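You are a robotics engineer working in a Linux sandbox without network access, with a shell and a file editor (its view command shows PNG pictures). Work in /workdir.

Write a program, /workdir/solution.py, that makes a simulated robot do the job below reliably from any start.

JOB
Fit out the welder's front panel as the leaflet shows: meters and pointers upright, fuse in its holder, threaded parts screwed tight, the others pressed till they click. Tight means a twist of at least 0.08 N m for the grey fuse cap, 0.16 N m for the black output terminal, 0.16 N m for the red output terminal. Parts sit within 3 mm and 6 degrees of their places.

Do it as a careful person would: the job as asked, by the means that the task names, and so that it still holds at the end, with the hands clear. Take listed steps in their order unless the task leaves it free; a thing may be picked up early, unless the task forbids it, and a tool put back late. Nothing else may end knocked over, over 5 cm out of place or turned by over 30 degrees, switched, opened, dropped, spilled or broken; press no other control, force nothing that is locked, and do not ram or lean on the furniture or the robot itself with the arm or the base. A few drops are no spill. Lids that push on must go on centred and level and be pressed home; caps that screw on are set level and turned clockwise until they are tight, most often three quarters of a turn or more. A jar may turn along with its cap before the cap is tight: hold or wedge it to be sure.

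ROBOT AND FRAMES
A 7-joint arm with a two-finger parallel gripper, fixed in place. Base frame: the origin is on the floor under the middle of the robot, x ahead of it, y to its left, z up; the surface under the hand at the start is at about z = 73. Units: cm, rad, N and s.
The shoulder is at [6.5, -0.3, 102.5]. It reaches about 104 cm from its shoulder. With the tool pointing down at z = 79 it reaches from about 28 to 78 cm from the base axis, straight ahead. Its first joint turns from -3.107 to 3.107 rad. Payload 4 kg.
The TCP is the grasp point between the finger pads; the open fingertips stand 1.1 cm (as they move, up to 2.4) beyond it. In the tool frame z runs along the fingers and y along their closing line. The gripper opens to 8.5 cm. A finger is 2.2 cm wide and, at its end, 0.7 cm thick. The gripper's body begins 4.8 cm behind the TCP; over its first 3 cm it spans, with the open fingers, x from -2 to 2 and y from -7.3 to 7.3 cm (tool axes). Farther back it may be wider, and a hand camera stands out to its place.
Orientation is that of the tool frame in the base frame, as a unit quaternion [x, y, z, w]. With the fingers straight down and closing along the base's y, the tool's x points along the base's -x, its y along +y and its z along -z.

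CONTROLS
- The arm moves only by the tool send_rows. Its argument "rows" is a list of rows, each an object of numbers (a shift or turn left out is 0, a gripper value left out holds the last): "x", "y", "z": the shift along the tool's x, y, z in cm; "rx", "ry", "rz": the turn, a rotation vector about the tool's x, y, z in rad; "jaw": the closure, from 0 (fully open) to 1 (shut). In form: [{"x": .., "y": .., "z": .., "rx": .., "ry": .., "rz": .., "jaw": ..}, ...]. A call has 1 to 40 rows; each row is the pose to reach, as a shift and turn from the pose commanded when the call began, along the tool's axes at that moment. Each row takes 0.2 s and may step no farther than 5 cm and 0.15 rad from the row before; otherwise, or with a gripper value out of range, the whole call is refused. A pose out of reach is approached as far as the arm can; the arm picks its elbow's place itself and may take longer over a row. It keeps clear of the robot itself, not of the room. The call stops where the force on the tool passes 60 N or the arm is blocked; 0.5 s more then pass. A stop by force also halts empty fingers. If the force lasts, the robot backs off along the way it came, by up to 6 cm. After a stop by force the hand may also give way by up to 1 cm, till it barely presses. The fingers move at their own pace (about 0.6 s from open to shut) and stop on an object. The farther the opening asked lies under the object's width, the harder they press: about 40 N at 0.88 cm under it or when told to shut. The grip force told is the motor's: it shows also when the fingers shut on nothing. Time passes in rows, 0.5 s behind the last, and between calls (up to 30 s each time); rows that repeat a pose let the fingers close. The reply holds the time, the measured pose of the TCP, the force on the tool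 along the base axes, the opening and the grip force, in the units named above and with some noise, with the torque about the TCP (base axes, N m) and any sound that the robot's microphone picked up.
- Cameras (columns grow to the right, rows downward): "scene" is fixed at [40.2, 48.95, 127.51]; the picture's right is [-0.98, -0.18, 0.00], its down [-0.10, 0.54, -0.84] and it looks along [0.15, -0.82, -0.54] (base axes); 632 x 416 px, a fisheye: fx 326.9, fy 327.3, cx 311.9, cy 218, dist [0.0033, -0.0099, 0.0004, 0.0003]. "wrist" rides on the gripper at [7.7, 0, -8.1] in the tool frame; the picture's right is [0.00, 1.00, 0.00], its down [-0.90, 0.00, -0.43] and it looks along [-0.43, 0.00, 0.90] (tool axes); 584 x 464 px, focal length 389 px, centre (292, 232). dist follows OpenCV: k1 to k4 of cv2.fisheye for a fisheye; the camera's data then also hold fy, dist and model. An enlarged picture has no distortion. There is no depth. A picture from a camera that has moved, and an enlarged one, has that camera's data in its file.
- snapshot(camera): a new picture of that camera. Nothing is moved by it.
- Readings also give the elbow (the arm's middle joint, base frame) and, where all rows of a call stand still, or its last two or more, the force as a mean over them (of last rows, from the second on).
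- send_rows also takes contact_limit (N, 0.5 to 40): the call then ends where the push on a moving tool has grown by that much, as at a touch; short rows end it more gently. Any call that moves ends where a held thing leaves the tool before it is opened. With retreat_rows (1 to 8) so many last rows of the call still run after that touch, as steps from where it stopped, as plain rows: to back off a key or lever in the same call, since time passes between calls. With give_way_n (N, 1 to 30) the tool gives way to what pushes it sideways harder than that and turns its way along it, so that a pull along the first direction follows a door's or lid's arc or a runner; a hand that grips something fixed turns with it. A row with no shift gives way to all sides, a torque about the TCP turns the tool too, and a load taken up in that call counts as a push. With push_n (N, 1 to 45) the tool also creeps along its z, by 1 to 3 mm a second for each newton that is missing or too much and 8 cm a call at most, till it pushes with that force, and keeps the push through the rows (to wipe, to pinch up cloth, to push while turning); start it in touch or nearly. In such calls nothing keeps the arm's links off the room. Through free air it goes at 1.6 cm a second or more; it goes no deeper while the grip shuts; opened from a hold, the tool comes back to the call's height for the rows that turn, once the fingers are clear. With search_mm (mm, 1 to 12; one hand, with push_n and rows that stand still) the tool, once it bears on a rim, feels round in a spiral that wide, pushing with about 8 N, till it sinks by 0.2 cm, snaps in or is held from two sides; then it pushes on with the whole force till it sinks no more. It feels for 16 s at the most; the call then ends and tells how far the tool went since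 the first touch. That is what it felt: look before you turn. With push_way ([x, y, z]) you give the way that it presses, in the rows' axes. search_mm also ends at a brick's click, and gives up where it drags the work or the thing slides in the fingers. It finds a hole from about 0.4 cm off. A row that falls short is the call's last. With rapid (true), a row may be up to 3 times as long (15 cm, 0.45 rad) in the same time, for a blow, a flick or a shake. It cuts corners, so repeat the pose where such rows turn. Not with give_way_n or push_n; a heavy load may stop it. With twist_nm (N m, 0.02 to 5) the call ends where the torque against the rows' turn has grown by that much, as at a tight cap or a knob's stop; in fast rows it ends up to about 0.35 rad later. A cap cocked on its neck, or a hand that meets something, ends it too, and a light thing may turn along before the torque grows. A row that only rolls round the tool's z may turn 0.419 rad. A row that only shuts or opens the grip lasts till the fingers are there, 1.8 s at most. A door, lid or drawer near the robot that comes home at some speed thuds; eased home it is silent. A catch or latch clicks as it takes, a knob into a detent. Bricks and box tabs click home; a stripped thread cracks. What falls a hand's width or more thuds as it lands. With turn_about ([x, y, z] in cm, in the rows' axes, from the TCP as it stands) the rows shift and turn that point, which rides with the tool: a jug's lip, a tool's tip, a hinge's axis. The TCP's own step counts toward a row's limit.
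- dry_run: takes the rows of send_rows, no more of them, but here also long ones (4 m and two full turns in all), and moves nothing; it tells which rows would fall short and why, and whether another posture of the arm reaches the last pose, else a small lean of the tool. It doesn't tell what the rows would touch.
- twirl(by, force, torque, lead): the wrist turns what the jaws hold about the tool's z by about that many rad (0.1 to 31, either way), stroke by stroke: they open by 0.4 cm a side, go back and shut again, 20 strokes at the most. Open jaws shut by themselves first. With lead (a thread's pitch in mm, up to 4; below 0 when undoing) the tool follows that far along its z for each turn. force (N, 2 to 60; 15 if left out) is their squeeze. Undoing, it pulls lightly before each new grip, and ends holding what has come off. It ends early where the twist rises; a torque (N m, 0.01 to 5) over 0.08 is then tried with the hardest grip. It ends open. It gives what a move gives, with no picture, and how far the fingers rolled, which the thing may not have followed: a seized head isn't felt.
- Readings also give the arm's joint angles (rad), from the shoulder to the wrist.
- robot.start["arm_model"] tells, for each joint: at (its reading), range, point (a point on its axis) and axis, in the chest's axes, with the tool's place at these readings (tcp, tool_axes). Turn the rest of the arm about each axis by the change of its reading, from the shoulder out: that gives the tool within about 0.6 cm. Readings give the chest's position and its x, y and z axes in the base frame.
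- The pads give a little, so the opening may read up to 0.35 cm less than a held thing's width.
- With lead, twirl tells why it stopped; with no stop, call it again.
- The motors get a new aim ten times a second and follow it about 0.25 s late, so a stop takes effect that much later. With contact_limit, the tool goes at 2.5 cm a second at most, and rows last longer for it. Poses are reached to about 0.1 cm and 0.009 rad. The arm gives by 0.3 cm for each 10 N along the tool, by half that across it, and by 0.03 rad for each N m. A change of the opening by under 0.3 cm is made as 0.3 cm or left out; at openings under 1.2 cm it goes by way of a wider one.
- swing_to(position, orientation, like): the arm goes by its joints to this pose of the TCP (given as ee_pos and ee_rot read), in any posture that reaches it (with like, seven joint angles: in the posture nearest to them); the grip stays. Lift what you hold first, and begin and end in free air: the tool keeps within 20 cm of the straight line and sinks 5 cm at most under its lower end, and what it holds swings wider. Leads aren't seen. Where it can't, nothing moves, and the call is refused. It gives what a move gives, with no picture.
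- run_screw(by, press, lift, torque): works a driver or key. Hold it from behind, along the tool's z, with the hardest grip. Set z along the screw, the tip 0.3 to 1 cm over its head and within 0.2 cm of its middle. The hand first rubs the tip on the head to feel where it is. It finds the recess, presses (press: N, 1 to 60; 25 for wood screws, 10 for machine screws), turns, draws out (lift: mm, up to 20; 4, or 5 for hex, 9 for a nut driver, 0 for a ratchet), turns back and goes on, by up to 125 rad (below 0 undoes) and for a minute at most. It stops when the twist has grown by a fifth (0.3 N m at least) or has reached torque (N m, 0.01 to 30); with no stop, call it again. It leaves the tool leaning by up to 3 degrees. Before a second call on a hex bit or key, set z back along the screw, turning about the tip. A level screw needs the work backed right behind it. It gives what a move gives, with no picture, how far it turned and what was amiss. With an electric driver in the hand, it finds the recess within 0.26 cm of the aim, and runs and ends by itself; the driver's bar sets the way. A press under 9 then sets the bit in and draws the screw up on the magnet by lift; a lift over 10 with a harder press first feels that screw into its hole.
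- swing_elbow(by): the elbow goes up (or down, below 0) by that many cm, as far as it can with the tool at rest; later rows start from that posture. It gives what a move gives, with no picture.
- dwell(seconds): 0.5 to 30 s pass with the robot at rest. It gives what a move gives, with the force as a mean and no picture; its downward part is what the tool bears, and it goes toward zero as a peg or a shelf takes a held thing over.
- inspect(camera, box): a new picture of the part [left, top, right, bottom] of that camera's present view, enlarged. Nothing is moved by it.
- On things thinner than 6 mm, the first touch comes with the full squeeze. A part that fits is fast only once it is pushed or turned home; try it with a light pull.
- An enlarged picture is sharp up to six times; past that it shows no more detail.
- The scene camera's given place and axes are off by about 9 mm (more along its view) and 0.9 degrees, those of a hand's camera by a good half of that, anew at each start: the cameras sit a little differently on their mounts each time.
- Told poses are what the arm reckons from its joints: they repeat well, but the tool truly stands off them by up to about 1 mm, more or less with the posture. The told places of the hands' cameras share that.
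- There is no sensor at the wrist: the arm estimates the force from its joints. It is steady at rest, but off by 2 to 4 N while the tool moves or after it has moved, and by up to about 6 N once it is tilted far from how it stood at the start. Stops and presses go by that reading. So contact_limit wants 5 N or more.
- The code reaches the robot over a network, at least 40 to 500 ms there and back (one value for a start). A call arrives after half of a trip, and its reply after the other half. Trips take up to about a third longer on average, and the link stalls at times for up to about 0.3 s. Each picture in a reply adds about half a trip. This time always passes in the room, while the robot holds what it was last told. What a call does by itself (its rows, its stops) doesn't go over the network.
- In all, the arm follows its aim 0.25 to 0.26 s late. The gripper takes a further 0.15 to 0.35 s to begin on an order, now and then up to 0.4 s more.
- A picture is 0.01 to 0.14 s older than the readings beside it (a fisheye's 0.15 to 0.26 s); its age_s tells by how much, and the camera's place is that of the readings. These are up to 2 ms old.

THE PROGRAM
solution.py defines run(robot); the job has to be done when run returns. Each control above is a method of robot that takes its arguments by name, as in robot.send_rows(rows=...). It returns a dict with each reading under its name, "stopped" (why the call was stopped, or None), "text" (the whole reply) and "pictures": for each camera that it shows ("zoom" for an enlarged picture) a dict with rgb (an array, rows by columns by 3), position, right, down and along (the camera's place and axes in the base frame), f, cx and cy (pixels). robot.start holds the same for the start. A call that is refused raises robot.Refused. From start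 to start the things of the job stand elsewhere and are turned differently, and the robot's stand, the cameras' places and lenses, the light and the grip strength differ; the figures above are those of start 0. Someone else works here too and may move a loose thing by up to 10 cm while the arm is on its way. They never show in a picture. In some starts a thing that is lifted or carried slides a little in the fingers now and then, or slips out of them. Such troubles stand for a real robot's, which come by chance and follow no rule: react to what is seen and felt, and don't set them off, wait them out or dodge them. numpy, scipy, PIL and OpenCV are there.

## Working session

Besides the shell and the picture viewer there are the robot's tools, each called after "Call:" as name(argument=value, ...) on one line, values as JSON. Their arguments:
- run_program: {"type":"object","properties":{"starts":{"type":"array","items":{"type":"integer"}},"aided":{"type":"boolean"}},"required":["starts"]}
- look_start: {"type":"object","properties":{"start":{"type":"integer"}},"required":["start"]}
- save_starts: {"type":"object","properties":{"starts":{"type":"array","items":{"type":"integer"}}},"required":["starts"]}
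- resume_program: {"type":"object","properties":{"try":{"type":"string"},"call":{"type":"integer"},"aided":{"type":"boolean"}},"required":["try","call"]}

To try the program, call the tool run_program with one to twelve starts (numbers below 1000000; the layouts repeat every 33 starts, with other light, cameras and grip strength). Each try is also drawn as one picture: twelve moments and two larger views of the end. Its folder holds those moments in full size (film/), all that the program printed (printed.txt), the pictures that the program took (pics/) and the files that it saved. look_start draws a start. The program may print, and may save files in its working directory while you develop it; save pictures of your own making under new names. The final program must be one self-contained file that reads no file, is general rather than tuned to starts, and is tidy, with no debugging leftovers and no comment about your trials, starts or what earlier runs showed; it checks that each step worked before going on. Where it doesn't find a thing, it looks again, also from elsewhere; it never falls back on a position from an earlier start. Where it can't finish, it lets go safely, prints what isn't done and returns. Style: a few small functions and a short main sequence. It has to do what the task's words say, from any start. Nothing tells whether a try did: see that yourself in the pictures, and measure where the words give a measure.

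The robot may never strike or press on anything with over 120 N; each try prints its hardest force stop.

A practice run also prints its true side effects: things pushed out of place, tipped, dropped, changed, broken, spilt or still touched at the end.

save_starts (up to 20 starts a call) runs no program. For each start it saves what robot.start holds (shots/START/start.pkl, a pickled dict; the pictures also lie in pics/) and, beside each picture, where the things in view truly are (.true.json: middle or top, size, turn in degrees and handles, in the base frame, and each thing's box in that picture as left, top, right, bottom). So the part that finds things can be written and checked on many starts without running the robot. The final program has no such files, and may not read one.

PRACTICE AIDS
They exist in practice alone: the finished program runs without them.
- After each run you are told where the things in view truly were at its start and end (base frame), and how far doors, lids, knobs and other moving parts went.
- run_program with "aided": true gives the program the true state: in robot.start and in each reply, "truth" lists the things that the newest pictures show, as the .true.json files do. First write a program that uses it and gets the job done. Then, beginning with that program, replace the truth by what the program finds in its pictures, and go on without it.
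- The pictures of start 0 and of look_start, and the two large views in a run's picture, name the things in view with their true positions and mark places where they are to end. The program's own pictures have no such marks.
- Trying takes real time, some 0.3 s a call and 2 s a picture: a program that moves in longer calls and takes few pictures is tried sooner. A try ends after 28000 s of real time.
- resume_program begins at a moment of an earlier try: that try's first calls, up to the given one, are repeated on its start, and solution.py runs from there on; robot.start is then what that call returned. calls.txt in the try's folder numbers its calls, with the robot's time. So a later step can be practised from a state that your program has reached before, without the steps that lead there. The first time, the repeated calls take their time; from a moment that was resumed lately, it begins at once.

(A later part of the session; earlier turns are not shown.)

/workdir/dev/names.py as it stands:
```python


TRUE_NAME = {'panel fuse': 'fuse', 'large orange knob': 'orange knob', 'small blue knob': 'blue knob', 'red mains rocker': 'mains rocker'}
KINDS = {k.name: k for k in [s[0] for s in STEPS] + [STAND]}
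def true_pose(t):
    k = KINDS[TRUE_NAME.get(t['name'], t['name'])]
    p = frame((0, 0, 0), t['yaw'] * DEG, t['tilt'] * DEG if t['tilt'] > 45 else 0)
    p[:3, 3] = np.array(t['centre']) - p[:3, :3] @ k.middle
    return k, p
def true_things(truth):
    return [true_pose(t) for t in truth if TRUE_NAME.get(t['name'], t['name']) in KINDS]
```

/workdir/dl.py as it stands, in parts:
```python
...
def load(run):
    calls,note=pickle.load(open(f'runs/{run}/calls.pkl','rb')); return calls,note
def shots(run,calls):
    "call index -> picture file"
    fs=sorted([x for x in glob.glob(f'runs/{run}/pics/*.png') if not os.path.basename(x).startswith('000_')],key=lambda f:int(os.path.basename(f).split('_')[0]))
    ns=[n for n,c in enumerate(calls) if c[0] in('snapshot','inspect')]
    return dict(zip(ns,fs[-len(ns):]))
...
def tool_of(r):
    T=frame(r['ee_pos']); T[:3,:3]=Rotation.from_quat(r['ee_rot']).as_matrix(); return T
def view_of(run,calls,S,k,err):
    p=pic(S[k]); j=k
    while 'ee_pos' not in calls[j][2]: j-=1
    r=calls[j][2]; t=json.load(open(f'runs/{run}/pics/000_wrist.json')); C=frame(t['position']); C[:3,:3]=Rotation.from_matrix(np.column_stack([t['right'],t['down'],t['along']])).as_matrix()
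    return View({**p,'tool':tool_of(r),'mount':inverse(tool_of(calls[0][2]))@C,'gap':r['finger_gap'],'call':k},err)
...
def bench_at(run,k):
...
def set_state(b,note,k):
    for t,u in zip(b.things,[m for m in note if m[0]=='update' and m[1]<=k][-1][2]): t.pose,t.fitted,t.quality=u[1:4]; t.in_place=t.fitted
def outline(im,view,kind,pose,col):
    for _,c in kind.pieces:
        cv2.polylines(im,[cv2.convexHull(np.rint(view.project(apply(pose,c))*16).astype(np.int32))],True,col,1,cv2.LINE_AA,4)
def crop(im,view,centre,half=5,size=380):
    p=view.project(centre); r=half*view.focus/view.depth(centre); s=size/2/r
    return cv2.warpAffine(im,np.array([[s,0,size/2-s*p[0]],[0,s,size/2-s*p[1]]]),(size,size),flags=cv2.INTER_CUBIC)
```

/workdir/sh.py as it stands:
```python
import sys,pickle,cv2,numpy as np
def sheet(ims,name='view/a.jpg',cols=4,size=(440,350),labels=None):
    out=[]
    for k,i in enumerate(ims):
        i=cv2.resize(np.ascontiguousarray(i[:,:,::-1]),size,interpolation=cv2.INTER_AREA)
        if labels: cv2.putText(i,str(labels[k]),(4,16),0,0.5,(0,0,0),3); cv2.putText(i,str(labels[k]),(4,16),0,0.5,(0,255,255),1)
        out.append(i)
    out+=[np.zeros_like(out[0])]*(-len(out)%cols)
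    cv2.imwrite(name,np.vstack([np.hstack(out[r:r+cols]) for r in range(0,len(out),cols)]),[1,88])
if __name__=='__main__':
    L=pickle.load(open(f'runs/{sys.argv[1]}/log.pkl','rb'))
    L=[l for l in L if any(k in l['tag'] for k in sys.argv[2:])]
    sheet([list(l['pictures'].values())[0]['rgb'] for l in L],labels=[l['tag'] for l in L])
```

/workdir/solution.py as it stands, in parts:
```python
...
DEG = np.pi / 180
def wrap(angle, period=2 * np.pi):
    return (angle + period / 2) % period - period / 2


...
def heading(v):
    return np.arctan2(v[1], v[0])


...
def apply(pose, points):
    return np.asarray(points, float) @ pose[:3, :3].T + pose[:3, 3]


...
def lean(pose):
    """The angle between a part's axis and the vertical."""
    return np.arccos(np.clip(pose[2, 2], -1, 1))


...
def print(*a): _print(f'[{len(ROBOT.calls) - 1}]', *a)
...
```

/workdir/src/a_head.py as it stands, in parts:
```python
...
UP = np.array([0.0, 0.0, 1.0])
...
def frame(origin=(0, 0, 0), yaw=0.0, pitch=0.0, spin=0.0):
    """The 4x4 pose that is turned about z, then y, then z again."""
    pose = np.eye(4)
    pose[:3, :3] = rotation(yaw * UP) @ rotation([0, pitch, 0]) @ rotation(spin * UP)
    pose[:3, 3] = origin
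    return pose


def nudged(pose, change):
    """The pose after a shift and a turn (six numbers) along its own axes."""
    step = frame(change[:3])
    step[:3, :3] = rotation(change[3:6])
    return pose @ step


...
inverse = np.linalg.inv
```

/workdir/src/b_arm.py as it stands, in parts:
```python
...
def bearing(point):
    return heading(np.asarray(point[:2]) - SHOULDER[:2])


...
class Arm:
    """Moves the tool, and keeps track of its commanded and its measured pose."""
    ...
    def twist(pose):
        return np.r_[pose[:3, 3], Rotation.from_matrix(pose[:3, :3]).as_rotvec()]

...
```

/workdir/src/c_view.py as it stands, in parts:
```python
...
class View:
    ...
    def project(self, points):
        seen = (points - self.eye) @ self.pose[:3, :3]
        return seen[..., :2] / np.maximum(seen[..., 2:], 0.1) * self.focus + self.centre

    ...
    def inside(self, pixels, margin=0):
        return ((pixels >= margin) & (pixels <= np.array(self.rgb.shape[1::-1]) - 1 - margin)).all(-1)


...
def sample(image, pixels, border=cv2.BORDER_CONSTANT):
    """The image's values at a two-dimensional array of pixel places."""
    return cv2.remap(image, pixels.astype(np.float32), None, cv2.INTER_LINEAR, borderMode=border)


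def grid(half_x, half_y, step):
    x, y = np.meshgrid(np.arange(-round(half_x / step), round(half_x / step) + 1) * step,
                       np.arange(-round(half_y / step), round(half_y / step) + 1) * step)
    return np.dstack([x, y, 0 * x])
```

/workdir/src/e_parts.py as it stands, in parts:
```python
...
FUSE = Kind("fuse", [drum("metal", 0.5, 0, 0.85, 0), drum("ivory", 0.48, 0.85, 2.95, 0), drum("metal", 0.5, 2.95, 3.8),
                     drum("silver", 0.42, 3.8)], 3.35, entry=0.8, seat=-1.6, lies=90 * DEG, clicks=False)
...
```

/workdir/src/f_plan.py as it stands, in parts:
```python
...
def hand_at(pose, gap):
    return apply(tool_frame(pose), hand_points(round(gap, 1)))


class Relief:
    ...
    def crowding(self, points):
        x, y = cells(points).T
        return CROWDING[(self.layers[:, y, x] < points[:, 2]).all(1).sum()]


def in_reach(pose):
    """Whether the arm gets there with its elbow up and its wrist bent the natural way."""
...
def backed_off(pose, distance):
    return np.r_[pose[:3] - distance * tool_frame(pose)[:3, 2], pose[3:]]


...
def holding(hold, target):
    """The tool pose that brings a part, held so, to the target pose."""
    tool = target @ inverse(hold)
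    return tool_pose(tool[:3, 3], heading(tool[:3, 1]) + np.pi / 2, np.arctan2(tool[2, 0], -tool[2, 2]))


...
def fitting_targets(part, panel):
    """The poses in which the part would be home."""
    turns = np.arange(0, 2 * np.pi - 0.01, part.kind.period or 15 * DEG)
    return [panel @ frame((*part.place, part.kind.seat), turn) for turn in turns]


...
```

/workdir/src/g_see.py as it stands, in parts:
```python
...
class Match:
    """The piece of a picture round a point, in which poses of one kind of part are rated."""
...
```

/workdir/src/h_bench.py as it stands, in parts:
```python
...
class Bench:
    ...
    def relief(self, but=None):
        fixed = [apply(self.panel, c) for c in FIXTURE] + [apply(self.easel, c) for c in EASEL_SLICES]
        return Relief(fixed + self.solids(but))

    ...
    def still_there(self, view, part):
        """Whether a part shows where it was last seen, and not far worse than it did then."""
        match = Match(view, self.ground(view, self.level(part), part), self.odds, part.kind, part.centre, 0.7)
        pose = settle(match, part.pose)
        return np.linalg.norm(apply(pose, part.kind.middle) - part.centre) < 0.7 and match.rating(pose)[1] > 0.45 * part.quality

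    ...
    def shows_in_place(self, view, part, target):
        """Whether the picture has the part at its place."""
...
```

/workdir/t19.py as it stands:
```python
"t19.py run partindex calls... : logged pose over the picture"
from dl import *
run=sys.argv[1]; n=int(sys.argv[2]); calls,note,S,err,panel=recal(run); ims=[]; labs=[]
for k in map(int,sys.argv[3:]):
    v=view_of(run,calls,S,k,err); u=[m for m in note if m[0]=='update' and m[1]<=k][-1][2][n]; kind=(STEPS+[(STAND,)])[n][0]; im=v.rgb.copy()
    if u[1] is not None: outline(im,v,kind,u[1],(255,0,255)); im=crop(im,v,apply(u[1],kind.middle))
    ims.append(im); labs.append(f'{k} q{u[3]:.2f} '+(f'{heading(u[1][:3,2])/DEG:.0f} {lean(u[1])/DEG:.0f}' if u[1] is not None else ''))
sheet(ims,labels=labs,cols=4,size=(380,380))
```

Call:
run_program(starts=[3,7,22,29], aided=true)

```text
start 3: the program ran to its end; ended at 1047 s after 474 calls; force stops 0; side effects: none; picture: runs/017_start3/film.png
truly, at the start (base frame, cm): panel fuse middle [68.7, -31.1, 74.9], turned 2.0 degrees; square ammeter middle [75.8, -23.1, 74.5], turned 36.0 degrees; round voltmeter middle [28.5, -48.9, 74.5], turned 67.0 degrees; green pilot light middle [39.2, -56.3, 74.1], turned -176.0 degrees; yellow pilot light middle [75.3, -6.6, 74.1], turned -57.0 degrees; red pilot light middle [66.6, -7.0, 74.1], turned -113.0 degrees; large orange knob middle [39.2, -44.7, 74.0], turned -36.0 degrees; small blue knob middle [29.9, -22.6, 74.0], turned -23.0 degrees; small blue knob middle [23.6, -29.7, 74.0], turned -160.0 degrees; red mains rocker middle [72.5, -14.2, 74.5], turned 76.0 degrees; remote receptacle middle [63.3, -14.0, 74.3], turned -27.0 degrees; grey fuse cap middle [19.0, -33.7, 74.3],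 turned 95.0 degrees; black output terminal middle [35.8, -12.2, 74.6], turned -178.0 degrees; red output terminal middle [29.7, -38.0, 74.6], turned 67.0 degrees
truly, at the end (base frame, cm): square ammeter middle [57.8, -33.7, 76.7], turned -135.0 degrees; round voltmeter middle [51.3, -40.2, 76.7], turned -135.0 degrees; green pilot light middle [54.4, -30.3, 77.2], turned 150.0 degrees; yellow pilot light middle [51.2, -33.5, 77.2], turned -151.0 degrees; red pilot light middle [47.9, -36.8, 77.2], turned 132.0 degrees; large orange knob middle [47.2, -29.6, 78.2], turned -133.0 degrees; small blue knob middle [42.4, -34.4, 78.2], turned -134.0 degrees; small blue knob middle [52.0, -24.7, 78.2], turned -136.0 degrees; red mains rocker middle [48.2, -21.5, 76.9], turned -135.0 degrees; remote receptacle middle [39.2, -30.5, 76.9], turned -28.0 degrees; grey fuse cap middle [43.6, -25.9, 78.3], turned 96.0 degrees; black output terminal middle [43.8, -19.0, 77.0], turned -177.0 degrees; red output terminal middle [36.7, -26.1, 77.0], turned 68.0 degrees; panel leaflet middle [64.6, -59.1, 86.3], turned -134.0 degrees
[137] square ammeter: it sits badly in the fingers
[151] square ammeter: it sits badly in the fingers
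[167] square ammeter: it sits badly in the fingers
[181] square ammeter: it sits badly in the fingers
[196] square ammeter: it slipped out of the fingers
[203] square ammeter: it is no longer where it was
[232] round voltmeter: it sits badly in the fingers
[282] green pilot light: it sits badly in the fingers
[474] real 617 cpu 76

start 7: the program ran to its end; ended at 1100 s after 438 calls; force stops 0; side effects: none; picture: runs/017_start7/film.png
truly, at the start (base frame, cm): panel fuse middle [51.9, 19.2, 73.5], turned 50.0 degrees; square ammeter middle [61.9, 19.3, 74.5], turned -99.0 degrees; round voltmeter middle [50.2, -25.7, 74.5], turned -7.0 degrees; green pilot light middle [41.2, -19.6, 74.1], turned 97.0 degrees; yellow pilot light middle [70.8, 25.6, 74.1], turned -169.0 degrees; red pilot light middle [43.7, 29.2, 74.1], turned -164.0 degrees; large orange knob middle [35.7, -2.2, 74.0], turned 175.0 degrees; small blue knob middle [46.0, -19.7, 74.0], turned -77.0 degrees; small blue knob middle [36.4, -12.5, 74.0], turned 137.0 degrees; red mains rocker middle [73.3, 32.2, 74.5], turned 98.0 degrees; remote receptacle middle [37.1, 17.3, 74.3], turned -52.0 degrees; grey fuse cap middle [46.8, -13.5, 74.3], turned -135.0 degrees; black output terminal middle [80.1, 33.6, 74.6], turned -51.0 degrees; red output terminal middle [61.9, -16.1, 74.6], turned -51.0 degrees; panel leaflet middle [85.4, -2.7, 86.3], turned -91.0 degrees
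truly, at the end (base frame, cm): square ammeter middle [64.7, 7.1, 76.7], turned -90.0 degrees; round voltmeter middle [64.7, -2.1, 76.7], turned -90.0 degrees; green pilot light middle [59.9, 7.1, 77.2], turned 163.0 degrees; yellow pilot light middle [59.9, 2.5, 77.2], turned -146.0 degrees; red pilot light middle [59.9, -2.1, 77.2], turned -153.0 degrees; large orange knob middle [54.3, 2.5, 78.2], turned -91.0 degrees; small blue knob middle [54.3, 9.3, 78.2], turned -90.0 degrees; small blue knob middle [54.3, -4.3, 78.2], turned -89.0 degrees; red mains rocker middle [49.3, 8.9, 76.9], turned -90.0 degrees; remote receptacle middle [49.3, -3.9, 76.9], turned -53.0 degrees; grey fuse cap middle [49.1, 2.5, 78.3], turned -135.0 degrees; black output terminal middle [44.4, 7.5, 77.0], turned 7.0 degrees; red output terminal middle [44.4, -2.5, 77.0], turned -49.0 degrees; panel leaflet middle [85.4, -2.7, 86.3], turned -91.0 degrees; fuse stand middle [49.0, 23.6, 73.8], turned -115.0 degrees
[40] fuse: it is no longer where it was
[438] real 639 cpu 80

start 22: the program ran to its end; ended at 1053 s after 419 calls; force stops 0; side effects: none; picture: runs/017_start22/film.png
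truly, at the start (base frame, cm): panel fuse middle [62.3, -3.6, 74.9], turned -117.0 degrees; square ammeter middle [55.3, 49.4, 74.5], turned 132.0 degrees; round voltmeter middle [49.6, 2.8, 74.5], turned 162.0 degrees; green pilot light middle [66.6, 1.6, 74.1], turned 179.0 degrees; yellow pilot light middle [57.3, 30.0, 74.1], turned 34.0 degrees; red pilot light middle [28.7, 37.6, 74.1], turned -11.0 degrees; large orange knob middle [75.4, -10.1, 74.0], turned 165.0 degrees; small blue knob middle [81.8, 10.5, 74.0], turned -106.0 degrees; small blue knob middle [77.0, 7.4, 74.0], turned 98.0 degrees; red mains rocker middle [55.3, 37.2, 74.5], turned 86.0 degrees; remote receptacle middle [48.4, 24.5, 74.3], turned 32.0 degrees; grey fuse cap middle [85.4, -2.1, 74.3], turned 122.0 degrees; black output terminal middle [30.4, 20.1, 74.6], turned 122.0 degrees; red output terminal middle [68.3, -15.2, 74.6], turned -83.0 degrees; fuse stand middle [38.5, 20.9, 73.8], turned -45.0 degrees
truly, at the end (base frame, cm): square ammeter middle [65.5, 26.0, 76.7], turned -45.0 degrees; round voltmeter middle [72.0, 19.5, 76.7], turned -44.0 degrees; green pilot light middle [62.1, 22.7, 77.2], turned -102.0 degrees; yellow pilot light middle [65.3, 19.4, 77.2], turned 70.0 degrees; red pilot light middle [68.6, 16.1, 77.2], turned -146.0 degrees; large orange knob middle [61.4, 15.4, 78.2], turned -46.0 degrees; small blue knob middle [56.6, 20.2, 78.2], turned -44.0 degrees; small blue knob middle [66.2, 10.6, 78.2], turned -45.0 degrees; red mains rocker middle [53.3, 16.4, 76.9], turned -45.0 degrees; remote receptacle middle [62.4, 7.4, 76.9], turned 74.0 degrees; grey fuse cap middle [57.7, 11.8, 78.3], turned -4.0 degrees; black output terminal middle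 [50.8, 12.0, 77.0], turned 153.0 degrees; red output terminal middle [57.9, 4.9, 77.0], turned -81.0 degrees; panel leaflet middle [90.9, 29.6, 86.3], turned -40.0 degrees; fuse stand middle [38.5, 20.9, 73.8], turned -45.0 degrees
[104] black output terminal: it does not show in its place
[419] real 603 cpu 83

start 29: the program ran to its end; ended at 1180 s after 440 calls; force stops 0; side effects: none; picture: runs/017_start29/film.png
truly, at the start (base frame, cm): panel fuse middle [47.8, 21.0, 74.9], turned -35.0 degrees; square ammeter middle [70.4, 26.6, 74.5], turned -11.0 degrees; round voltmeter middle [69.2, -12.0, 74.5], turned 174.0 degrees; green pilot light middle [49.5, -17.4, 74.1], turned -114.0 degrees; yellow pilot light middle [54.5, 34.4, 74.1], turned 83.0 degrees; red pilot light middle [75.0, 36.1, 74.1], turned -117.0 degrees; large orange knob middle [61.8, -17.5, 74.0], turned 87.0 degrees; small blue knob middle [48.5, -7.8, 74.0], turned 134.0 degrees; small blue knob middle [72.2, -19.8, 74.0], turned 175.0 degrees; red mains rocker middle [47.0, 13.5, 74.5], turned 121.0 degrees; remote receptacle middle [93.0, 39.7, 74.3], turned 64.0 degrees; grey fuse cap middle [47.5, -3.1, 74.3], turned 8.0 degrees; black output terminal middle [62.1, 31.3, 74.6], turned 86.0 degrees; red output terminal middle [59.6, -9.5, 74.6], turned -138.0 degrees
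truly, at the end (base frame, cm): square ammeter middle [74.7, 12.1, 76.7], turned -90.0 degrees; round voltmeter middle [74.7, 2.9, 76.7], turned -90.0 degrees; green pilot light middle [69.9, 12.1, 77.2], turned -164.0 degrees; yellow pilot light middle [69.9, 7.5, 77.2], turned -155.0 degrees; red pilot light middle [69.9, 2.9, 77.2], turned 173.0 degrees; large orange knob middle [64.3, 7.5, 78.2], turned -90.0 degrees; small blue knob middle [64.3, 0.7, 78.2], turned -91.0 degrees; small blue knob middle [64.3, 14.3, 78.2], turned -92.0 degrees; red mains rocker middle [59.3, 13.9, 76.9], turned -90.0 degrees; remote receptacle middle [59.3, 1.1, 76.9], turned -150.0 degrees; grey fuse cap middle [59.1, 7.5, 78.3], turned 8.0 degrees; black output terminal middle [54.4, 12.5, 77.0], turned 71.0 degrees; red output terminal middle [54.4, 2.5, 77.0], turned -92.0 degrees; panel leaflet middle [93.5, -3.3, 86.3], turned -91.0 degrees; fuse stand middle [52.0, 27.5, 73.8], turned -90.0 degrees
truly, parts that move: meter welder current dial turns from 0 (shut) to 240 (open) degrees: 0 at the start, 0 to 0 on the way, 0 at the end
[268] remote receptacle: it is no longer where it was
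[291] remote receptacle: it slipped out of the fingers
[304] remote receptacle: it slipped out of the fingers
[440] real 639 cpu 70
```

```bash
cd /workdir && export OMP_NUM_THREADS=1 && cp solution.py sol_017.py && cat > t23.py <<'E'
"in-hand fits against the truth"
from dl import *
for run in sys.argv[1:]:
    calls,note=load(run)
    for m in note:
        if m[0]!='see_held': continue
        k=m[1]; name,h0,h1=m[2]; T=tool_of(calls[k-1][2]); tr=[(kd,p) for kd,p in true_things(calls[k-1][2].get('truth',[])) if kd.name==name]
        if not tr: continue
        kd,p=min(tr,key=lambda t:np.linalg.norm(t[1][:3,3]-T[:3,3])); 
        e=lambda h:(apply(T@h,kd.middle)-apply(p,kd.middle))@T[:3,:3]
        sp=lambda h:wrap(heading((T@h)[:3,1])-heading(p[:3,1]))/DEG if kd.period else 0
        bad=abs(lean(T@h1)/DEG-lean(p)/DEG%179)>3 or np.abs(e(h1)).max()>.3 or abs(sp(h1))>2.5
        if bad or os.environ.get('A'): print(run[:3],run[9:],k,name[:14],'prior',e(h0).round(2),f'{sp(h0):.1f}','fit',e(h1).round(2),f'{sp(h1):.1f} lean {lean(T@h1)/DEG:.1f} true {lean(p)/DEG:.0f}')
E
python t23.py 017_start3 017_start7 017_start22 017_start29 016_start29 016_start22; ls runs/017_start3/film | head -20
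```

```text
016 22 44 fuse prior [0.03 0.02 0.05] 0.0 fit [0.03 0.02 0.32] 0.0 lean 0.3 true 0
00_0s.png
01_26s.png
02_51s.png
03_80s.png
04_103s.png
05_192s.png
06_323s.png
07_488s.png
08_606s.png
09_714s.png
10_889s.png
11_1047s.png
```

View /workdir/runs/017_start29/film.png

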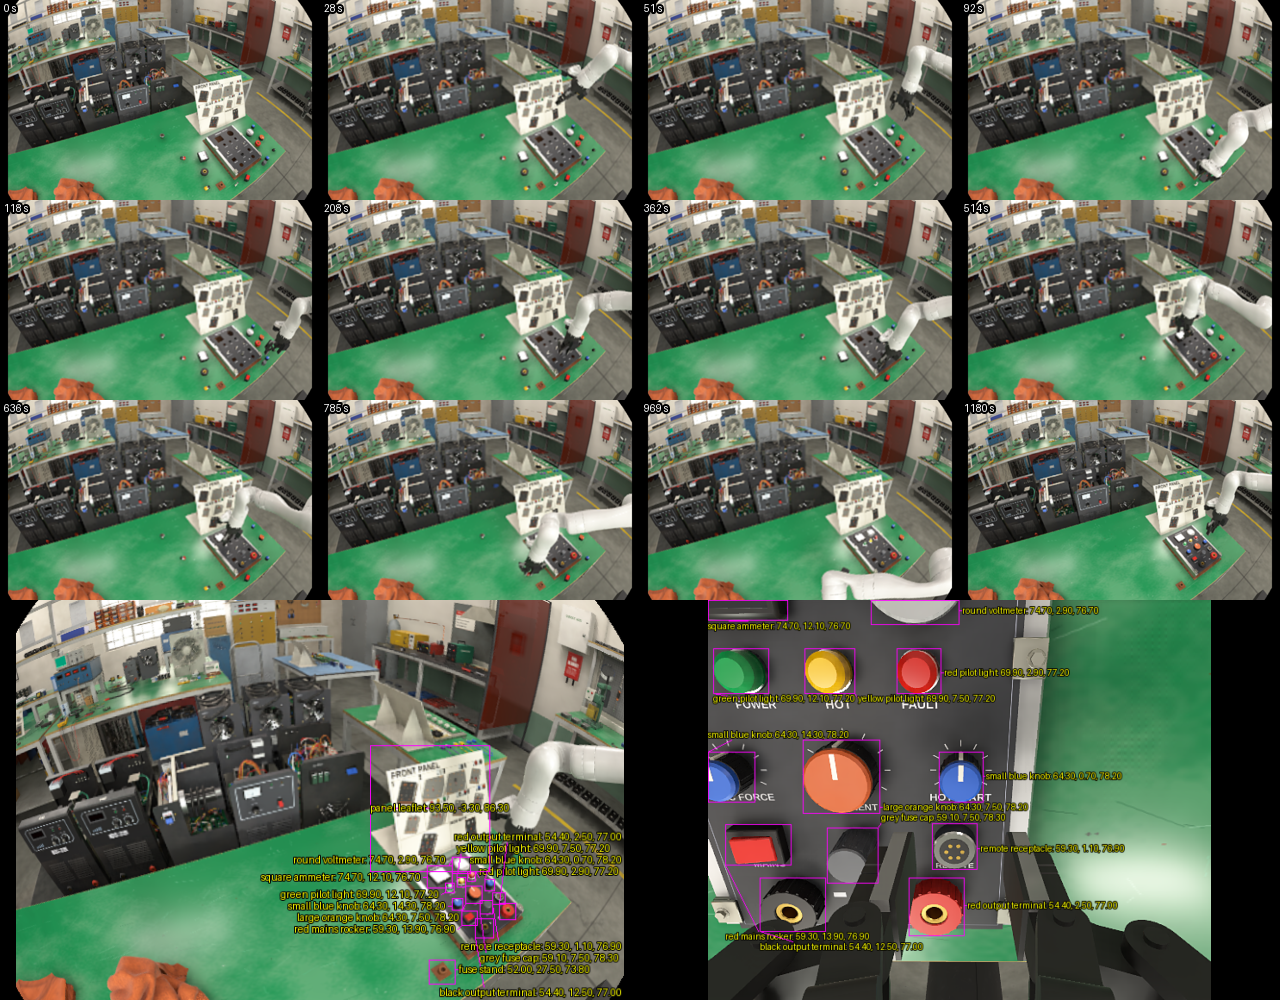

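```bash
cd /workdir && export OMP_NUM_THREADS=1 && A=1 python t23.py 017_start3 | head -14; python tr.py 017_start3 128 152 | cut -c1-150;  python tr.py 017_start22 96 122 | cut -c1-150
```

```text
017 3 44 fuse prior [-0.07  0.02 -0.  ] 0.0 fit [-0.07  0.02 -0.1 ] 0.0 lean 0.1 true 0
017 3 60 grey fuse cap prior [-0.15 -0.   -0.01] 0.0 fit [-0.15 -0.   -0.04] 0.0 lean 0.2 true 0
017 3 82 black output t prior [-0.14  0.06 -0.03] 0.0 fit [-0.14  0.06 -0.11] 0.0 lean 0.4 true 0
017 3 103 red output ter prior [-0.11 -0.03  0.05] 0.0 fit [-0.12 -0.03 -0.05] 0.0 lean 0.3 true 0
017 3 167 square ammeter prior [-0.12  0.05  0.01] -0.2 fit [-0.18  0.05 -0.06] -0.8 lean 0.1 true 0
017 3 215 square ammeter prior [-0.15  0.   -0.02] -0.3 fit [-0.21  0.   -0.09] -0.3 lean 0.2 true 0
017 3 232 round voltmete prior [-0.16  0.03 -0.04] 0.5 fit [-0.14  0.03 -0.14] 0.5 lean 1.0 true 0
017 3 248 round voltmete prior [-0.06  0.01  0.02] -0.3 fit [-0.03  0.01 -0.1 ] 0.3 lean 1.2 true 0
017 3 282 green pilot li prior [-0.05  0.    0.04] 0.0 fit [-0.08  0.   -0.13] 0.0 lean 1.0 true 0
017 3 300 green pilot li prior [-0.15 -0.03 -0.04] 0.0 fit [-0.17 -0.03 -0.11] 0.0 lean 0.5 true 0
017 3 345 yellow pilot l prior [-0.09  0.02  0.06] 0.0 fit [-0.09  0.02 -0.04] 0.0 lean 0.2 true 0
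017 3 378 red pilot ligh prior [-0.26  0.04  0.06] 0.0 fit [-0.26  0.04  0.12] 0.0 lean 0.6 true 0
017 3 396 remote recepta prior [-0.12  0.01 -0.03] 0.0 fit [-0.14  0.01 -0.08] 0.0 lean 0.1 true 0
017 3 413 mains rocker prior [-0.14 -0.   -0.02] 0.6 fit [-0.23 -0.    0.05] 1.2 lean 0.2 true 0
128 check_hold t459 [60.32 -0.41 76.65] y-0 t20 g5.59 Fz-3  T[60.8 -0.4 74.5] 90 0 
129 set_gap t460 [60.32 -0.41 76.65] y-0 t20 g7.25 Fz-3  T[60.8 -0.4 74.5] 90 0 
130 let_go t461 [57.52 -0.32 84.18] y-0 t20 g7.25 Fz-1  T[60.8 -0.4 74.5] 90 0 
   grip [60.65 -0.41 77.04] [-0.  0.] 5.55 None
131 aim_at t462 [60.59 -0.37 85.06] y-0 t0 g8.51 Fz-2  T[60.8 -0.4 74.5] 90 0 
   grip [60.59 -0.38 77.04] [-0.  0.] 5.55 None
133 take t464 [60.6 -0.34 81.99] y-0 t0 g7.13 Fz-2  T[60.8 -0.4 74.5] 90 0 
134 take t467 [60.58 -0.4 77.02] y0 t0 g7.13 Fz-2  T[60.8 -0.4 74.5] 90 0 
136 set_gap t468 [60.58 -0.41 77.05] y0 t0 g5.59 Fz-2  T[60.8 -0.4 74.5] 90 0 
137 lift t470 [60.55 -0.37 84.28] y0 t0 g5.59 Fz-2  T[60.7 -0.4 81.7] 90 0 
138 lift t470 [60.56 -0.38 84.35] y0 t0 g5.59 Fz-3  T[60.7 -0.4 81.8] 90 0 
139 set_down t472 [60.59 -0.38 80.99] y-1 t0 g5.59 Fz-2  T[60.8 -0.4 78.4] 89 0 
140 set_down t472 [60.58 -0.4 78.88] y-0 t0 g5.59 Fz-2  T[60.8 -0.4 76.3] 89 0 
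141 set_down t475 [60.59 -0.35 77.06] y-0 t0 g5.59 Fz-1 stop 11: the force on the tool cha T[60.8 -0.4 74.5] 89 0 
142 check_hold t476 [60.6 -0.35 77.06] y-0 t0 g5.59 Fz-1  T[60.8 -0.4 74.5] 89 0 
143 set_gap t477 [60.6 -0.35 77.06] y-0 t0 g7.25 Fz-1  T[60.8 -0.4 74.5] 89 0 
144 let_go t478 [60.54 -0.37 85.03] y-0 t0 g7.25 Fz-2  T[60.8 -0.4 74.5] 89 0 
   grip [60.61 -0.35 77.04] [-1.  0.] 5.55 None
145 aim_at t480 [60.55 -0.36 85.04] y-0 t0 g8.51 Fz-2  T[60.8 -0.4 74.5] 89 0 
   grip [60.67 -0.34 77.04] [-1.  0.] 5.55 None
147 take t482 [60.62 -0.4 82.02] y-0 t0 g7.13 Fz-1  T[60.8 -0.4 74.5] 89 0 
148 take t485 [60.66 -0.3 77.03] y-0 t0 g7.13 Fz-1  T[60.8 -0.4 74.5] 89 0 
150 set_gap t486 [60.67 -0.3 77.08] y-0 t0 g5.59 Fz-1  T[60.8 -0.3 74.5] 89 0 
151 lift t488 [60.69 -0.38 84.34] y-0 t0 g5.59 Fz-1  T[60.8 -0.4 81.7] 89 0 
152 lift t488 [60.7 -0.35 84.4] y-0 t0 g5.59 Fz-1  T[60.8 -0.4 81.8] 89 0 
96 insert t237 [50.83 12.03 80.19] y-76 t1 g3.80 Fz0 stop 11: the force on the tool cha T[50.8 12.0 77.6] 153 0 
97 check_hold t239 [50.83 12.03 80.19] y-76 t1 g3.80 Fz0  T[50.8 12.0 77.6] 153 0 
98 set_gap t240 [50.8 12.1 80.17] y-76 t1 g5.64 Fz0  T[50.8 12.0 77.6] 153 0 
99 screw_tight t241 [50.8 12.11 80.1] y-75 t-0 g5.64 Fz-1  T[50.8 12.0 77.6] 153 0 
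100 screw_tight t242 [50.8 12.12 80.11] y-75 t-0 g5.64 Fz-1  T[50.8 12.0 77.6] 153 0 
101 screw_tight t305 [50.85 11.93 79.75] y165 t-0 g5.68 Fz1 fingers rolled: 14.661 T[50.8 12.0 77.1] 33 0 
102 screw_tight t344 [50.8 11.99 79.66] y-25 t0 g5.72 Fz0 fingers rolled: 3.822 stopped: the twist at the wrist ro T[50.8 12.0 77.0] 153 0 
103 let_go t345 [50.79 11.98 87.67] y-25 t0 g5.68 Fz0  T[50.8 12.0 77.0] 153 0 
105 search t348 [47.5 11.05 94.4] y15 t26 g8.52 Fz1  T[50.8 12.0 77.0] 153 0 
   grip [50.82 12.02 79.85] [-0.  0.] 3.84 None
107 aim_at t351 [50.87 11.96 87.83] y-0 t0 g8.52 Fz1  T[50.8 12.0 77.0] 153 0 
   grip [50.82 12.02 79.85] [-0.  0.] 3.84 None
109 take t353 [50.85 12.0 84.83] y-0 t0 g5.52 Fz-1  T[50.8 12.0 77.0] 153 0 
110 take t356 [50.8 12.01 79.86] y-0 t0 g5.48 Fz1  T[50.8 12.0 77.0] 153 0 
111 set_gap t357 [50.81 11.98 79.87] y-0 t0 g3.80 Fz1  T[50.8 12.0 77.0] 153 0 
112 is_fast t359 [50.81 11.98 79.87] y-0 t0 g3.80 Fz1 stop 6: the force on the tool chan T[50.8 12.0 77.0] 153 0 
113 check_hold t360 [50.81 11.98 79.87] y-0 t0 g3.80 Fz1  T[50.8 12.0 77.0] 153 0 
114 set_gap t361 [50.81 11.98 79.88] y-0 t0 g5.60 Fz1  T[50.8 12.0 77.0] 153 0 
115 screw_tight t362 [50.74 12.07 80.25] y-0 t0 g5.60 Fz1  T[50.8 12.0 77.0] 153 0 
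116 screw_tight t363 [50.81 12.04 80.15] y-0 t-0 g5.60 Fz1  T[50.8 12.0 77.0] 153 0 
117 screw_tight t375 [50.82 11.98 80.2] y-7 t-0 g5.56 Fz0 fingers rolled: 0.017 stopped: the twist at the wrist ro T[50.8 12.0 77.0] 153 0 
118 let_go t376 [50.84 11.97 88.24] y-7 t0 g5.56 Fz1  T[50.8 12.0 77.0] 153 0 
   grip [ 68.39 -15.26  77.13] [-15.   0.] 3.84 None
120 aim_at t379 [68.34 -15.3 85.11] y-15 t-0 g8.52 Fz2  T[68.3 -15.2 74.6] -83 0 
   grip [ 68.32 -15.33  77.13] [-15.   0.] 3.84 None
122 take t381 [68.24 -15.41 82.11] y-15 t-0 g5.44 Fz-0  T[68.3 -15.2 74.6] -83 0 
```

```bash
cd /workdir && export OMP_NUM_THREADS=1 && python tr.py 017_start3 222 234 | cut -c1-150; python tr.py 017_start3 274 284 | cut -c1-150; python - <<'E'
from dl import *
for k,n in ((232,5),(282,6)):
    b,calls,note,S,err=bench_at('017_start3',k); part=b.parts[n]; h=[m for m in note if m[0]=='see_held' and m[1]==k][0][2][2]; w=calls[k-1][2]['finger_gap']; rel=b.relief(part)
    print(h.round(2))
    for t in fitting_targets(part,b.panel):
        p=holding(h,t); pts=[hand_at(p,g) for g in (w,w+.8)]+[hand_at(backed_off(p,d),w+.8) for d in (2,5)]
        c=[rel.crowding(q) for q in pts]
        if len(fitting_targets(part,b.panel))==1 or max(c[2:])<9: print(p[:3].round(2),round((p[3]-bearing(p))/DEG),round(p[4]/DEG,1),in_reach(p),in_reach(backed_off(p,5)),c)
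E
```

```text
222 let_go t601 [57.88 -33.8 87.19] y44 t0 g5.68 Fz-2  T[57.8 -33.7 76.7] -135 0 
   grip [ 28.54 -48.82  77.11] [-69.   0.] 5.2 None
224 aim_at t606 [28.55 -48.8 84.98] y-69 t-0 g8.49 Fz-2  T[28.5 -48.9 74.5] 67 0 
   grip [ 28.52 -48.74  77.11] [-68.   0.] 5.2 None
226 take t609 [28.6 -48.81 82.07] y-68 t-0 g6.81 Fz-1  T[28.5 -48.9 74.5] 67 0 
227 take t611 [28.51 -48.72 77.03] y-68 t-0 g6.81 Fz-2  T[28.5 -48.9 74.5] 67 0 
229 set_gap t613 [28.53 -48.73 77.07] y-68 t-0 g5.20 Fz-2  T[28.6 -48.9 74.5] 67 0 
230 lift t614 [28.56 -48.73 84.3] y-68 t-0 g5.20 Fz-2  T[28.6 -48.9 81.7] 67 0 
231 line_up t619 [51.33 -40.16 84.21] y90 t-0 g5.20 Fz-2  T[51.3 -40.0 81.6] -136 0 
233 lift t621 [51.34 -40.15 84.33] y90 t-0 g5.20 Fz-2  T[51.3 -40.0 81.7] -136 0 
234 set_down t626 [30.63 -42.91 81.01] y-60 t-1 g5.15 Fz-2  T[30.7 -43.0 78.4] 70 1 
   grip [ 35.46 -55.36  76.86] [-15.   0.] 2.2 None
275 take t711 [35.41 -55.32 81.89] y-15 t0 g3.75 Fz-3  T[35.5 -55.4 74.4] -179 0 
276 take t714 [35.47 -55.33 76.79] y-15 t0 g3.75 Fz-2  T[35.5 -55.4 74.4] -179 0 
278 set_gap t716 [35.48 -55.35 76.84] y-15 t-0 g2.00 Fz-2  T[35.5 -55.4 74.4] -180 2 
279 set_gap t717 [35.48 -55.36 76.84] y-15 t-0 g2.00 Fz-2  T[35.5 -55.4 74.4] -180 2 
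280 lift t718 [35.49 -55.34 84.11] y-15 t-0 g2.00 Fz-4  T[35.5 -55.3 81.7] -180 2 
281 line_up t721 [54.48 -30.18 83.94] y-45 t-0 g2.00 Fz-2  T[54.5 -30.2 81.5] 150 1 
283 lift t722 [54.47 -30.24 84.1] y-45 t-0 g2.00 Fz-1  T[54.5 -30.3 81.7] 150 1 
284 set_down t725 [30.65 -42.88 80.64] y-60 t1 g2.00 Fz-2  T[30.7 -42.9 78.2] 135 2 
[[-0.7  -0.71 -0.02  0.07]
 [-0.71  0.7  -0.    0.  ]
 [ 0.02  0.02 -1.    3.97]
 [ 0.    0.    0.    1.  ]]
[ 51.35 -40.11  79.13] 132 -1.3 True True [inf, 0.0, 0.0, 0.0]
[[ 0.97 -0.26  0.01 -0.07]
 [-0.26 -0.97 -0.    0.  ]
 [ 0.01 -0.   -1.    3.71]
 [ 0.    0.    0.    1.  ]]
[ 54.45 -30.24  79.47] -118 0.8 True True [inf, inf, 0.0, 0.0]
[ 54.45 -30.25  79.47] -103 0.8 True True [inf, 4.0, 0.0, 0.0]
[ 54.46 -30.25  79.47] -88 0.8 True True [inf, inf, 0.0, 0.0]
[ 54.46 -30.25  79.47] -73 0.8 True True [inf, inf, 0.0, 0.0]
[ 54.46 -30.25  79.47] -58 0.8 True True [inf, inf, 0.0, 0.0]
[ 54.47 -30.25  79.47] -43 0.8 True True [inf, 4.0, 0.0, 0.0]
[ 54.47 -30.25  79.47] -28 0.8 True True [inf, 0.8, 0.0, 0.0]
[ 54.47 -30.25  79.47] -13 0.8 True True [inf, 0.25, 0.0, 0.0]
[ 54.48 -30.25  79.47] 2 0.8 True True [inf, 0.8, 0.0, 0.0]
[ 54.48 -30.24  79.47] 17 0.8 True True [inf, 4.0, 0.0, 0.0]
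[ 54.48 -30.24  79.47] 32 0.8 True True [inf, inf, 0.0, 0.0]
[ 54.48 -30.24  79.47] 47 0.8 True True [inf, inf, 0.0, 0.0]
[ 54.48 -30.23  79.47] 62 0.8 True True [inf, inf, 0.0, 0.0]
[ 54.48 -30.23  79.47] 77 0.8 True True [inf, 4.0, 0.0, 0.0]
[ 54.47 -30.23  79.47] 92 0.8 True True [inf, inf, 0.0, 0.0]
[ 54.47 -30.23  79.47] 107 0.8 True True [inf, inf, 0.0, 0.0]
[ 54.47 -30.22  79.47] 122 0.8 True True [inf, inf, 0.0, 0.0]
[ 54.46 -30.23  79.47] 137 0.8 True True [inf, 4.0, 0.0, 0.0]
[ 54.46 -30.23  79.47] 152 0.8 True True [inf, 0.8, 0.0, 0.0]
[ 54.46 -30.23  79.47] 167 0.8 True True [inf, 0.25, 0.0, 0.0]
[ 54.45 -30.23  79.47] -178 0.8 False False [inf, 0.8, 0.0, 0.0]
[ 54.45 -30.23  79.47] -163 0.8 True True [inf, 4.0, 0.0, 0.0]
[ 54.45 -30.24  79.47] -148 0.8 True True [inf, inf, 0.0, 0.0]
[ 54.45 -30.24  79.47] -133 0.8 True True [inf, inf, 0.0, 0.0]
```

```bash
cd /workdir && export OMP_NUM_THREADS=1 && cat > t24.py <<'E'
"shows_in_place: quality when seated (look after fitting) and for empty places (all looks)"
from dl import *
R={}; F={}
R0=Match.rating; last=[0]
def rating(s,p): last[0]=R0(s,p); return last[0]
Match.rating=rating
for run in sys.argv[1:]:
    b,calls,note,S,err=bench_at(run,40)
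    for k in S:
        tag=calls[k][3]
        if not (tag.endswith('|look') or tag.endswith('search<aim_at<take')): continue
        set_state(b,note,k); v=view_of(run,calls,S,k,err); i=[n for n,p in enumerate(b.parts) if not p.fitted][0]
        for n,p in enumerate(b.parts):
            if n<i or (n==i and not tag.endswith('|look')) or (n==1 and i==0): continue
            t=fitting_targets(p,b.panel)[0]
            if not v.inside(v.project(t[:3,3]),20) or (n>i and (k+n)%3): continue
            ok=b.shows_in_place(v,p,t)
            if p.kind is FUSE:
                bore=apply(b.panel,grid(0.3,0.3,0.1)+[*p.place,FUSE.entry]); q=(sample(v.rgb,v.project(bore))*b.gain).mean()
            elif last[0][0]<.7: continue
            else: q=last[0][1]
            (R if n==i else F).setdefault(p.kind.name,[]).append(q)
for n in R: print(f'{n:22} seated',np.sort(R[n]).round(2)[:8],'empty',np.sort(F.get(n,[])).round(2)[::-1][:4])
E
python t24.py 017_start3 017_start7 017_start22 017_start29 014_start3 014_start7; python t19.py 017_start22 2 104 106 108 119 > /dev/null; cp view/a.jpg view/b.jpg; python t19.py 017_start7 0 37 40 43 46; python -c "
import cv2,numpy as np
cv2.imwrite('view/a.jpg',np.vstack([cv2.imread('view/b.jpg'),cv2.imread('view/a.jpg')]))"; python tr.py 017_start7 35 50 | cut -c1-150
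```

```text
fuse                   seated [ 81.18 101.09 104.   105.53 114.82 118.56] empty []
grey fuse cap          seated [0.43 0.46 0.47 0.47 0.49 0.57] empty []
black output terminal  seated [0.37 0.39 0.42 0.43 0.43 0.46 0.47] empty [-0.03 -0.06]
red output terminal    seated [0.7  0.72 0.73 0.73 0.76 0.77] empty [-0.1  -0.1  -0.12 -0.12]
square ammeter         seated [0.56 0.56 0.58 0.59 0.59 0.62] empty [0.05]
round voltmeter        seated [0.65 0.68 0.68 0.69 0.69 0.72] empty [-0.05 -0.08 -0.12 -0.13]
green pilot light      seated [0.58 0.59 0.6  0.62] empty [ 0.01 -0.01 -0.04 -0.05]
yellow pilot light     seated [0.56 0.56 0.58 0.62] empty [-0.09 -0.14 -0.15]
red pilot light        seated [0.61 0.62 0.65 0.65] empty [-0.06 -0.07 -0.07 -0.09]
remote receptacle      seated [0.44 0.5  0.5  0.55] empty [0.03 0.03 0.02 0.02]
mains rocker           seated [0.52 0.55 0.61 0.63] empty [0.22 0.17 0.15 0.15]
blue knob              seated [0.66 0.66 0.67 0.67 0.7  0.71 0.73 0.73] empty [-0.05 -0.09 -0.09 -0.1 ]
orange knob            seated [0.72 0.73 0.75 0.77] empty [-0.02 -0.16 -0.16 -0.16]
35 raise_elbow t73 [54.05 2.59 98.59] y103 t15 g8.53 Fz0  T[51.9 19.2 73.5] 50 90 
36 aim_at t76 [46.66 23.65 82.23] y140 t-36 g8.53 Fz-0  T[51.9 19.2 73.5] 50 90 
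   grip [50.16 20.53 75.76] [140. -36.] 1.0 54
38 take t80 [47.9 22.45 79.78] y140 t-36 g2.65 Fz0  T[51.9 19.2 73.5] 50 90 
39 take t82 [50.13 20.52 75.76] y140 t-36 g2.65 Fz0  T[51.9 19.2 73.5] 50 90 
41 let_go t84 [46.43 23.56 82.3] y140 t-36 g2.65 Fz1  T[51.9 19.2 73.5] 50 90 
   grip [52.68 18.42 75.79] [140. -18.] 1.0 -18
42 aim_at t86 [50.82 20.03 83.43] y140 t-18 g8.53 Fz0  T[51.9 19.2 73.5] 50 90 
   grip [52.39 18.69 75.8 ] [140. -30.] 1.0 -30
44 aim_at t90 [49.31 21.25 82.73] y140 t-30 g8.53 Fz1  T[51.9 19.2 73.5] 50 90 
   grip [52.42 18.69 75.8 ] [140. -30.] 1.0 -30
46 take t93 [50.49 20.33 80.12] y140 t-30 g2.56 Fz1  T[51.9 19.2 73.5] 50 90 
47 take t95 [52.48 18.7 75.76] y140 t-30 g2.56 Fz1  T[51.9 19.2 73.5] 50 90 
49 set_gap t97 [52.44 18.68 75.79] y140 t-30 g0.99 Fz1  T[51.9 19.2 73.6] 49 90 
50 lift t98 [52.41 18.7 83.01] y140 t-30 g0.99 Fz-0  T[51.9 19.2 80.8] 49 90 Traceback (most recent call last):
  File "/workdir/t19.py", line 5, in <module>
    v=view_of(run,calls,S,k,err); u=[m for m in note if m[0]=='update' and m[1]<=k][-1][2][n]; kind=(STEPS+[(STAND,)])[n][0]; im=v.rgb.copy()
  File "/workdir/dl.py", line 16, in view_of
    p=pic(S[k]); j=k
          ~^^^
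KeyError: 46
```

```bash
cd /workdir && export OMP_NUM_THREADS=1 && python - <<'E'
from dl import *
b,calls,note,S,err=bench_at('017_start22',104); p=b.parts[2]; ims=[]
R0=Match.rating; last=[0]
def rating(s,q): last[0]=(R0(s,q),q); return last[0][0]
Match.rating=rating
print(err.round(3), [m[2] for m in note if m[0]=='calibrate'][0][0][0].round(3))
v=view_of('017_start22',calls,S,104,err)
for t in fitting_targets(p,b.panel)[::3]:
    b.shows_in_place(v,p,t); print(np.round(last[0][0],2),(last[0][1]-t)[:3,3].round(2))
im=v.rgb.copy(); outline(im,v,p.kind,t,(255,0,255)); ims=[crop(v.rgb,v,t[:3,3]+2*UP),crop(im,v,t[:3,3]+2*UP)]
b,calls,note,S,err=bench_at('017_start7',40); p=b.parts[0]
for k in (37,40):
    v=view_of('017_start7',calls,S,k,err); im=v.rgb.copy(); outline(im,v,p.kind,p.pose,(255,0,255)); ims.append(crop(im,v,p.centre))
    b.still_there(v,p); print(np.round(last[0][0],2),p.quality,(last[0][1]-p.pose)[:3,3].round(2))
sheet(ims,cols=4,size=(380,380))
E
```

```text
[ 0.25   0.512 -0.225 -0.006 -0.006  0.     0.   ] [ 0.496  0.489 -0.289 -0.007 -0.014  0.006 -0.   ]
[1.   0.37] [-0.03 -0.06 -0.1 ]
[1.   0.37] [-0.03 -0.06 -0.1 ]
[1.   0.37] [-0.03 -0.06 -0.1 ]
[1.   0.37] [-0.03 -0.06 -0.1 ]
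[1.   0.37] [-0.03 -0.06 -0.1 ]
[1.   0.37] [-0.03 -0.06 -0.1 ]
[1.   0.37] [-0.03 -0.06 -0.1 ]
[1.   0.37] [-0.03 -0.06 -0.1 ]
[1.   0.48] 0.5549329493515527 [-0.06  0.12  0.  ]
[1.   0.23] 0.5549329493515527 [0.06 0.12 0.  ]
```

View /workdir/view/a.jpg

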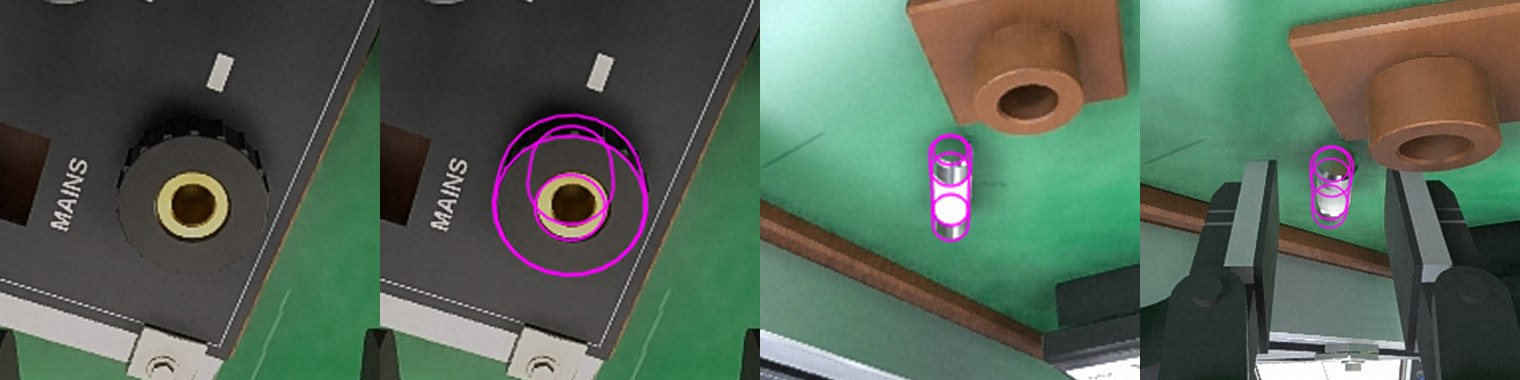

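```bash
cd /workdir && export OMP_NUM_THREADS=1 && python - <<'E'
from dl import *
run='017_start22'; calls,note=load(run); S=shots(run,calls)
print(calls[7][2].keys())
for k in list(S)[1:8]:
    d=Arm.twist(inverse(tool_of(calls[k-2][2]))@tool_of(calls[k-1][2])); print(k,d.round(3),calls[k-1][2]['ee_rot'])
rows=[]
for k in S:
    p=json.load(open(S[k][:-4]+'.json')); C=frame(p['position']); C[:3,:3]=Rotation.from_matrix(np.column_stack([p['right'],p['down'],p['along']])).as_matrix()
    rows.append((k,calls[k-1][0],tool_of(calls[k-1][2]),C))
def res(x,rs): return np.array([Arm.twist(inverse(nudged(np.eye(4),x[6:])@T@nudged(M0,x[:6]))@C) for _,_,T,C in rs])
M0=inverse(rows[1][2])@rows[1][3]; dw=[r for r in rows if r[1]=='dwell']
x=least_squares(lambda x:(res(x,dw)*[1,1,1,20,20,20]).ravel(),np.zeros(12)).x; print(x.round(3),res(x,dw).std(0).round(4))
r=res(x,[r for r in rows if r[1]!='dwell']); print(r.std(0).round(4),np.abs(r).max(0).round(4)); print(p)
E
```

```text
dict_keys(['stopped', 'text', 'taken', 'truth'])
7 [ 0.011 -0.045  0.027 -0.    -0.002 -0.   ] [0.948, -0.229, 0.214, 0.052]
10 [-0.011 -0.003 -0.05   0.     0.002  0.   ] [0.969, -0.11, 0.221, 0.024]
13 [-0.066 -0.045  0.023  0.004 -0.001  0.001] [0.966, 0.134, 0.22, -0.029]
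16 [ 0.004  0.014 -0.009  0.001  0.003  0.   ] [0.903, 0.368, 0.206, -0.084]
19 [ 0.038  0.027  0.04   0.001 -0.005 -0.002] [0.849, 0.48, 0.192, -0.108]
22 [ 0.006  0.012  0.003  0.    -0.     0.   ] [0.966, 0.134, 0.218, -0.031]
25 [-0.012  0.019  0.     0.003  0.    -0.004] [0.742, -0.67, 0.001, 0.002]
[-0.061 -0.16  -0.03   0.002 -0.002  0.001 -0.269  0.029  0.028  0.
  0.001 -0.   ] [0.015  0.0124 0.017  0.001  0.0008 0.0007]
[0.0302 0.0324 0.0349 0.0014 0.0013 0.0012] [0.0692 0.1074 0.1043 0.0034 0.0034 0.0033]
{'position': [72.47, 6.57, 95.57], 'right': [-0.5331, -0.8461, -0.0015], 'down': [-0.7658, 0.4817, 0.4262], 'along': [-0.3598, 0.2284, -0.9047], 'f': 389.1, 'cx': 292.0, 'cy': 232.0, 'age_s': 0.027}
```

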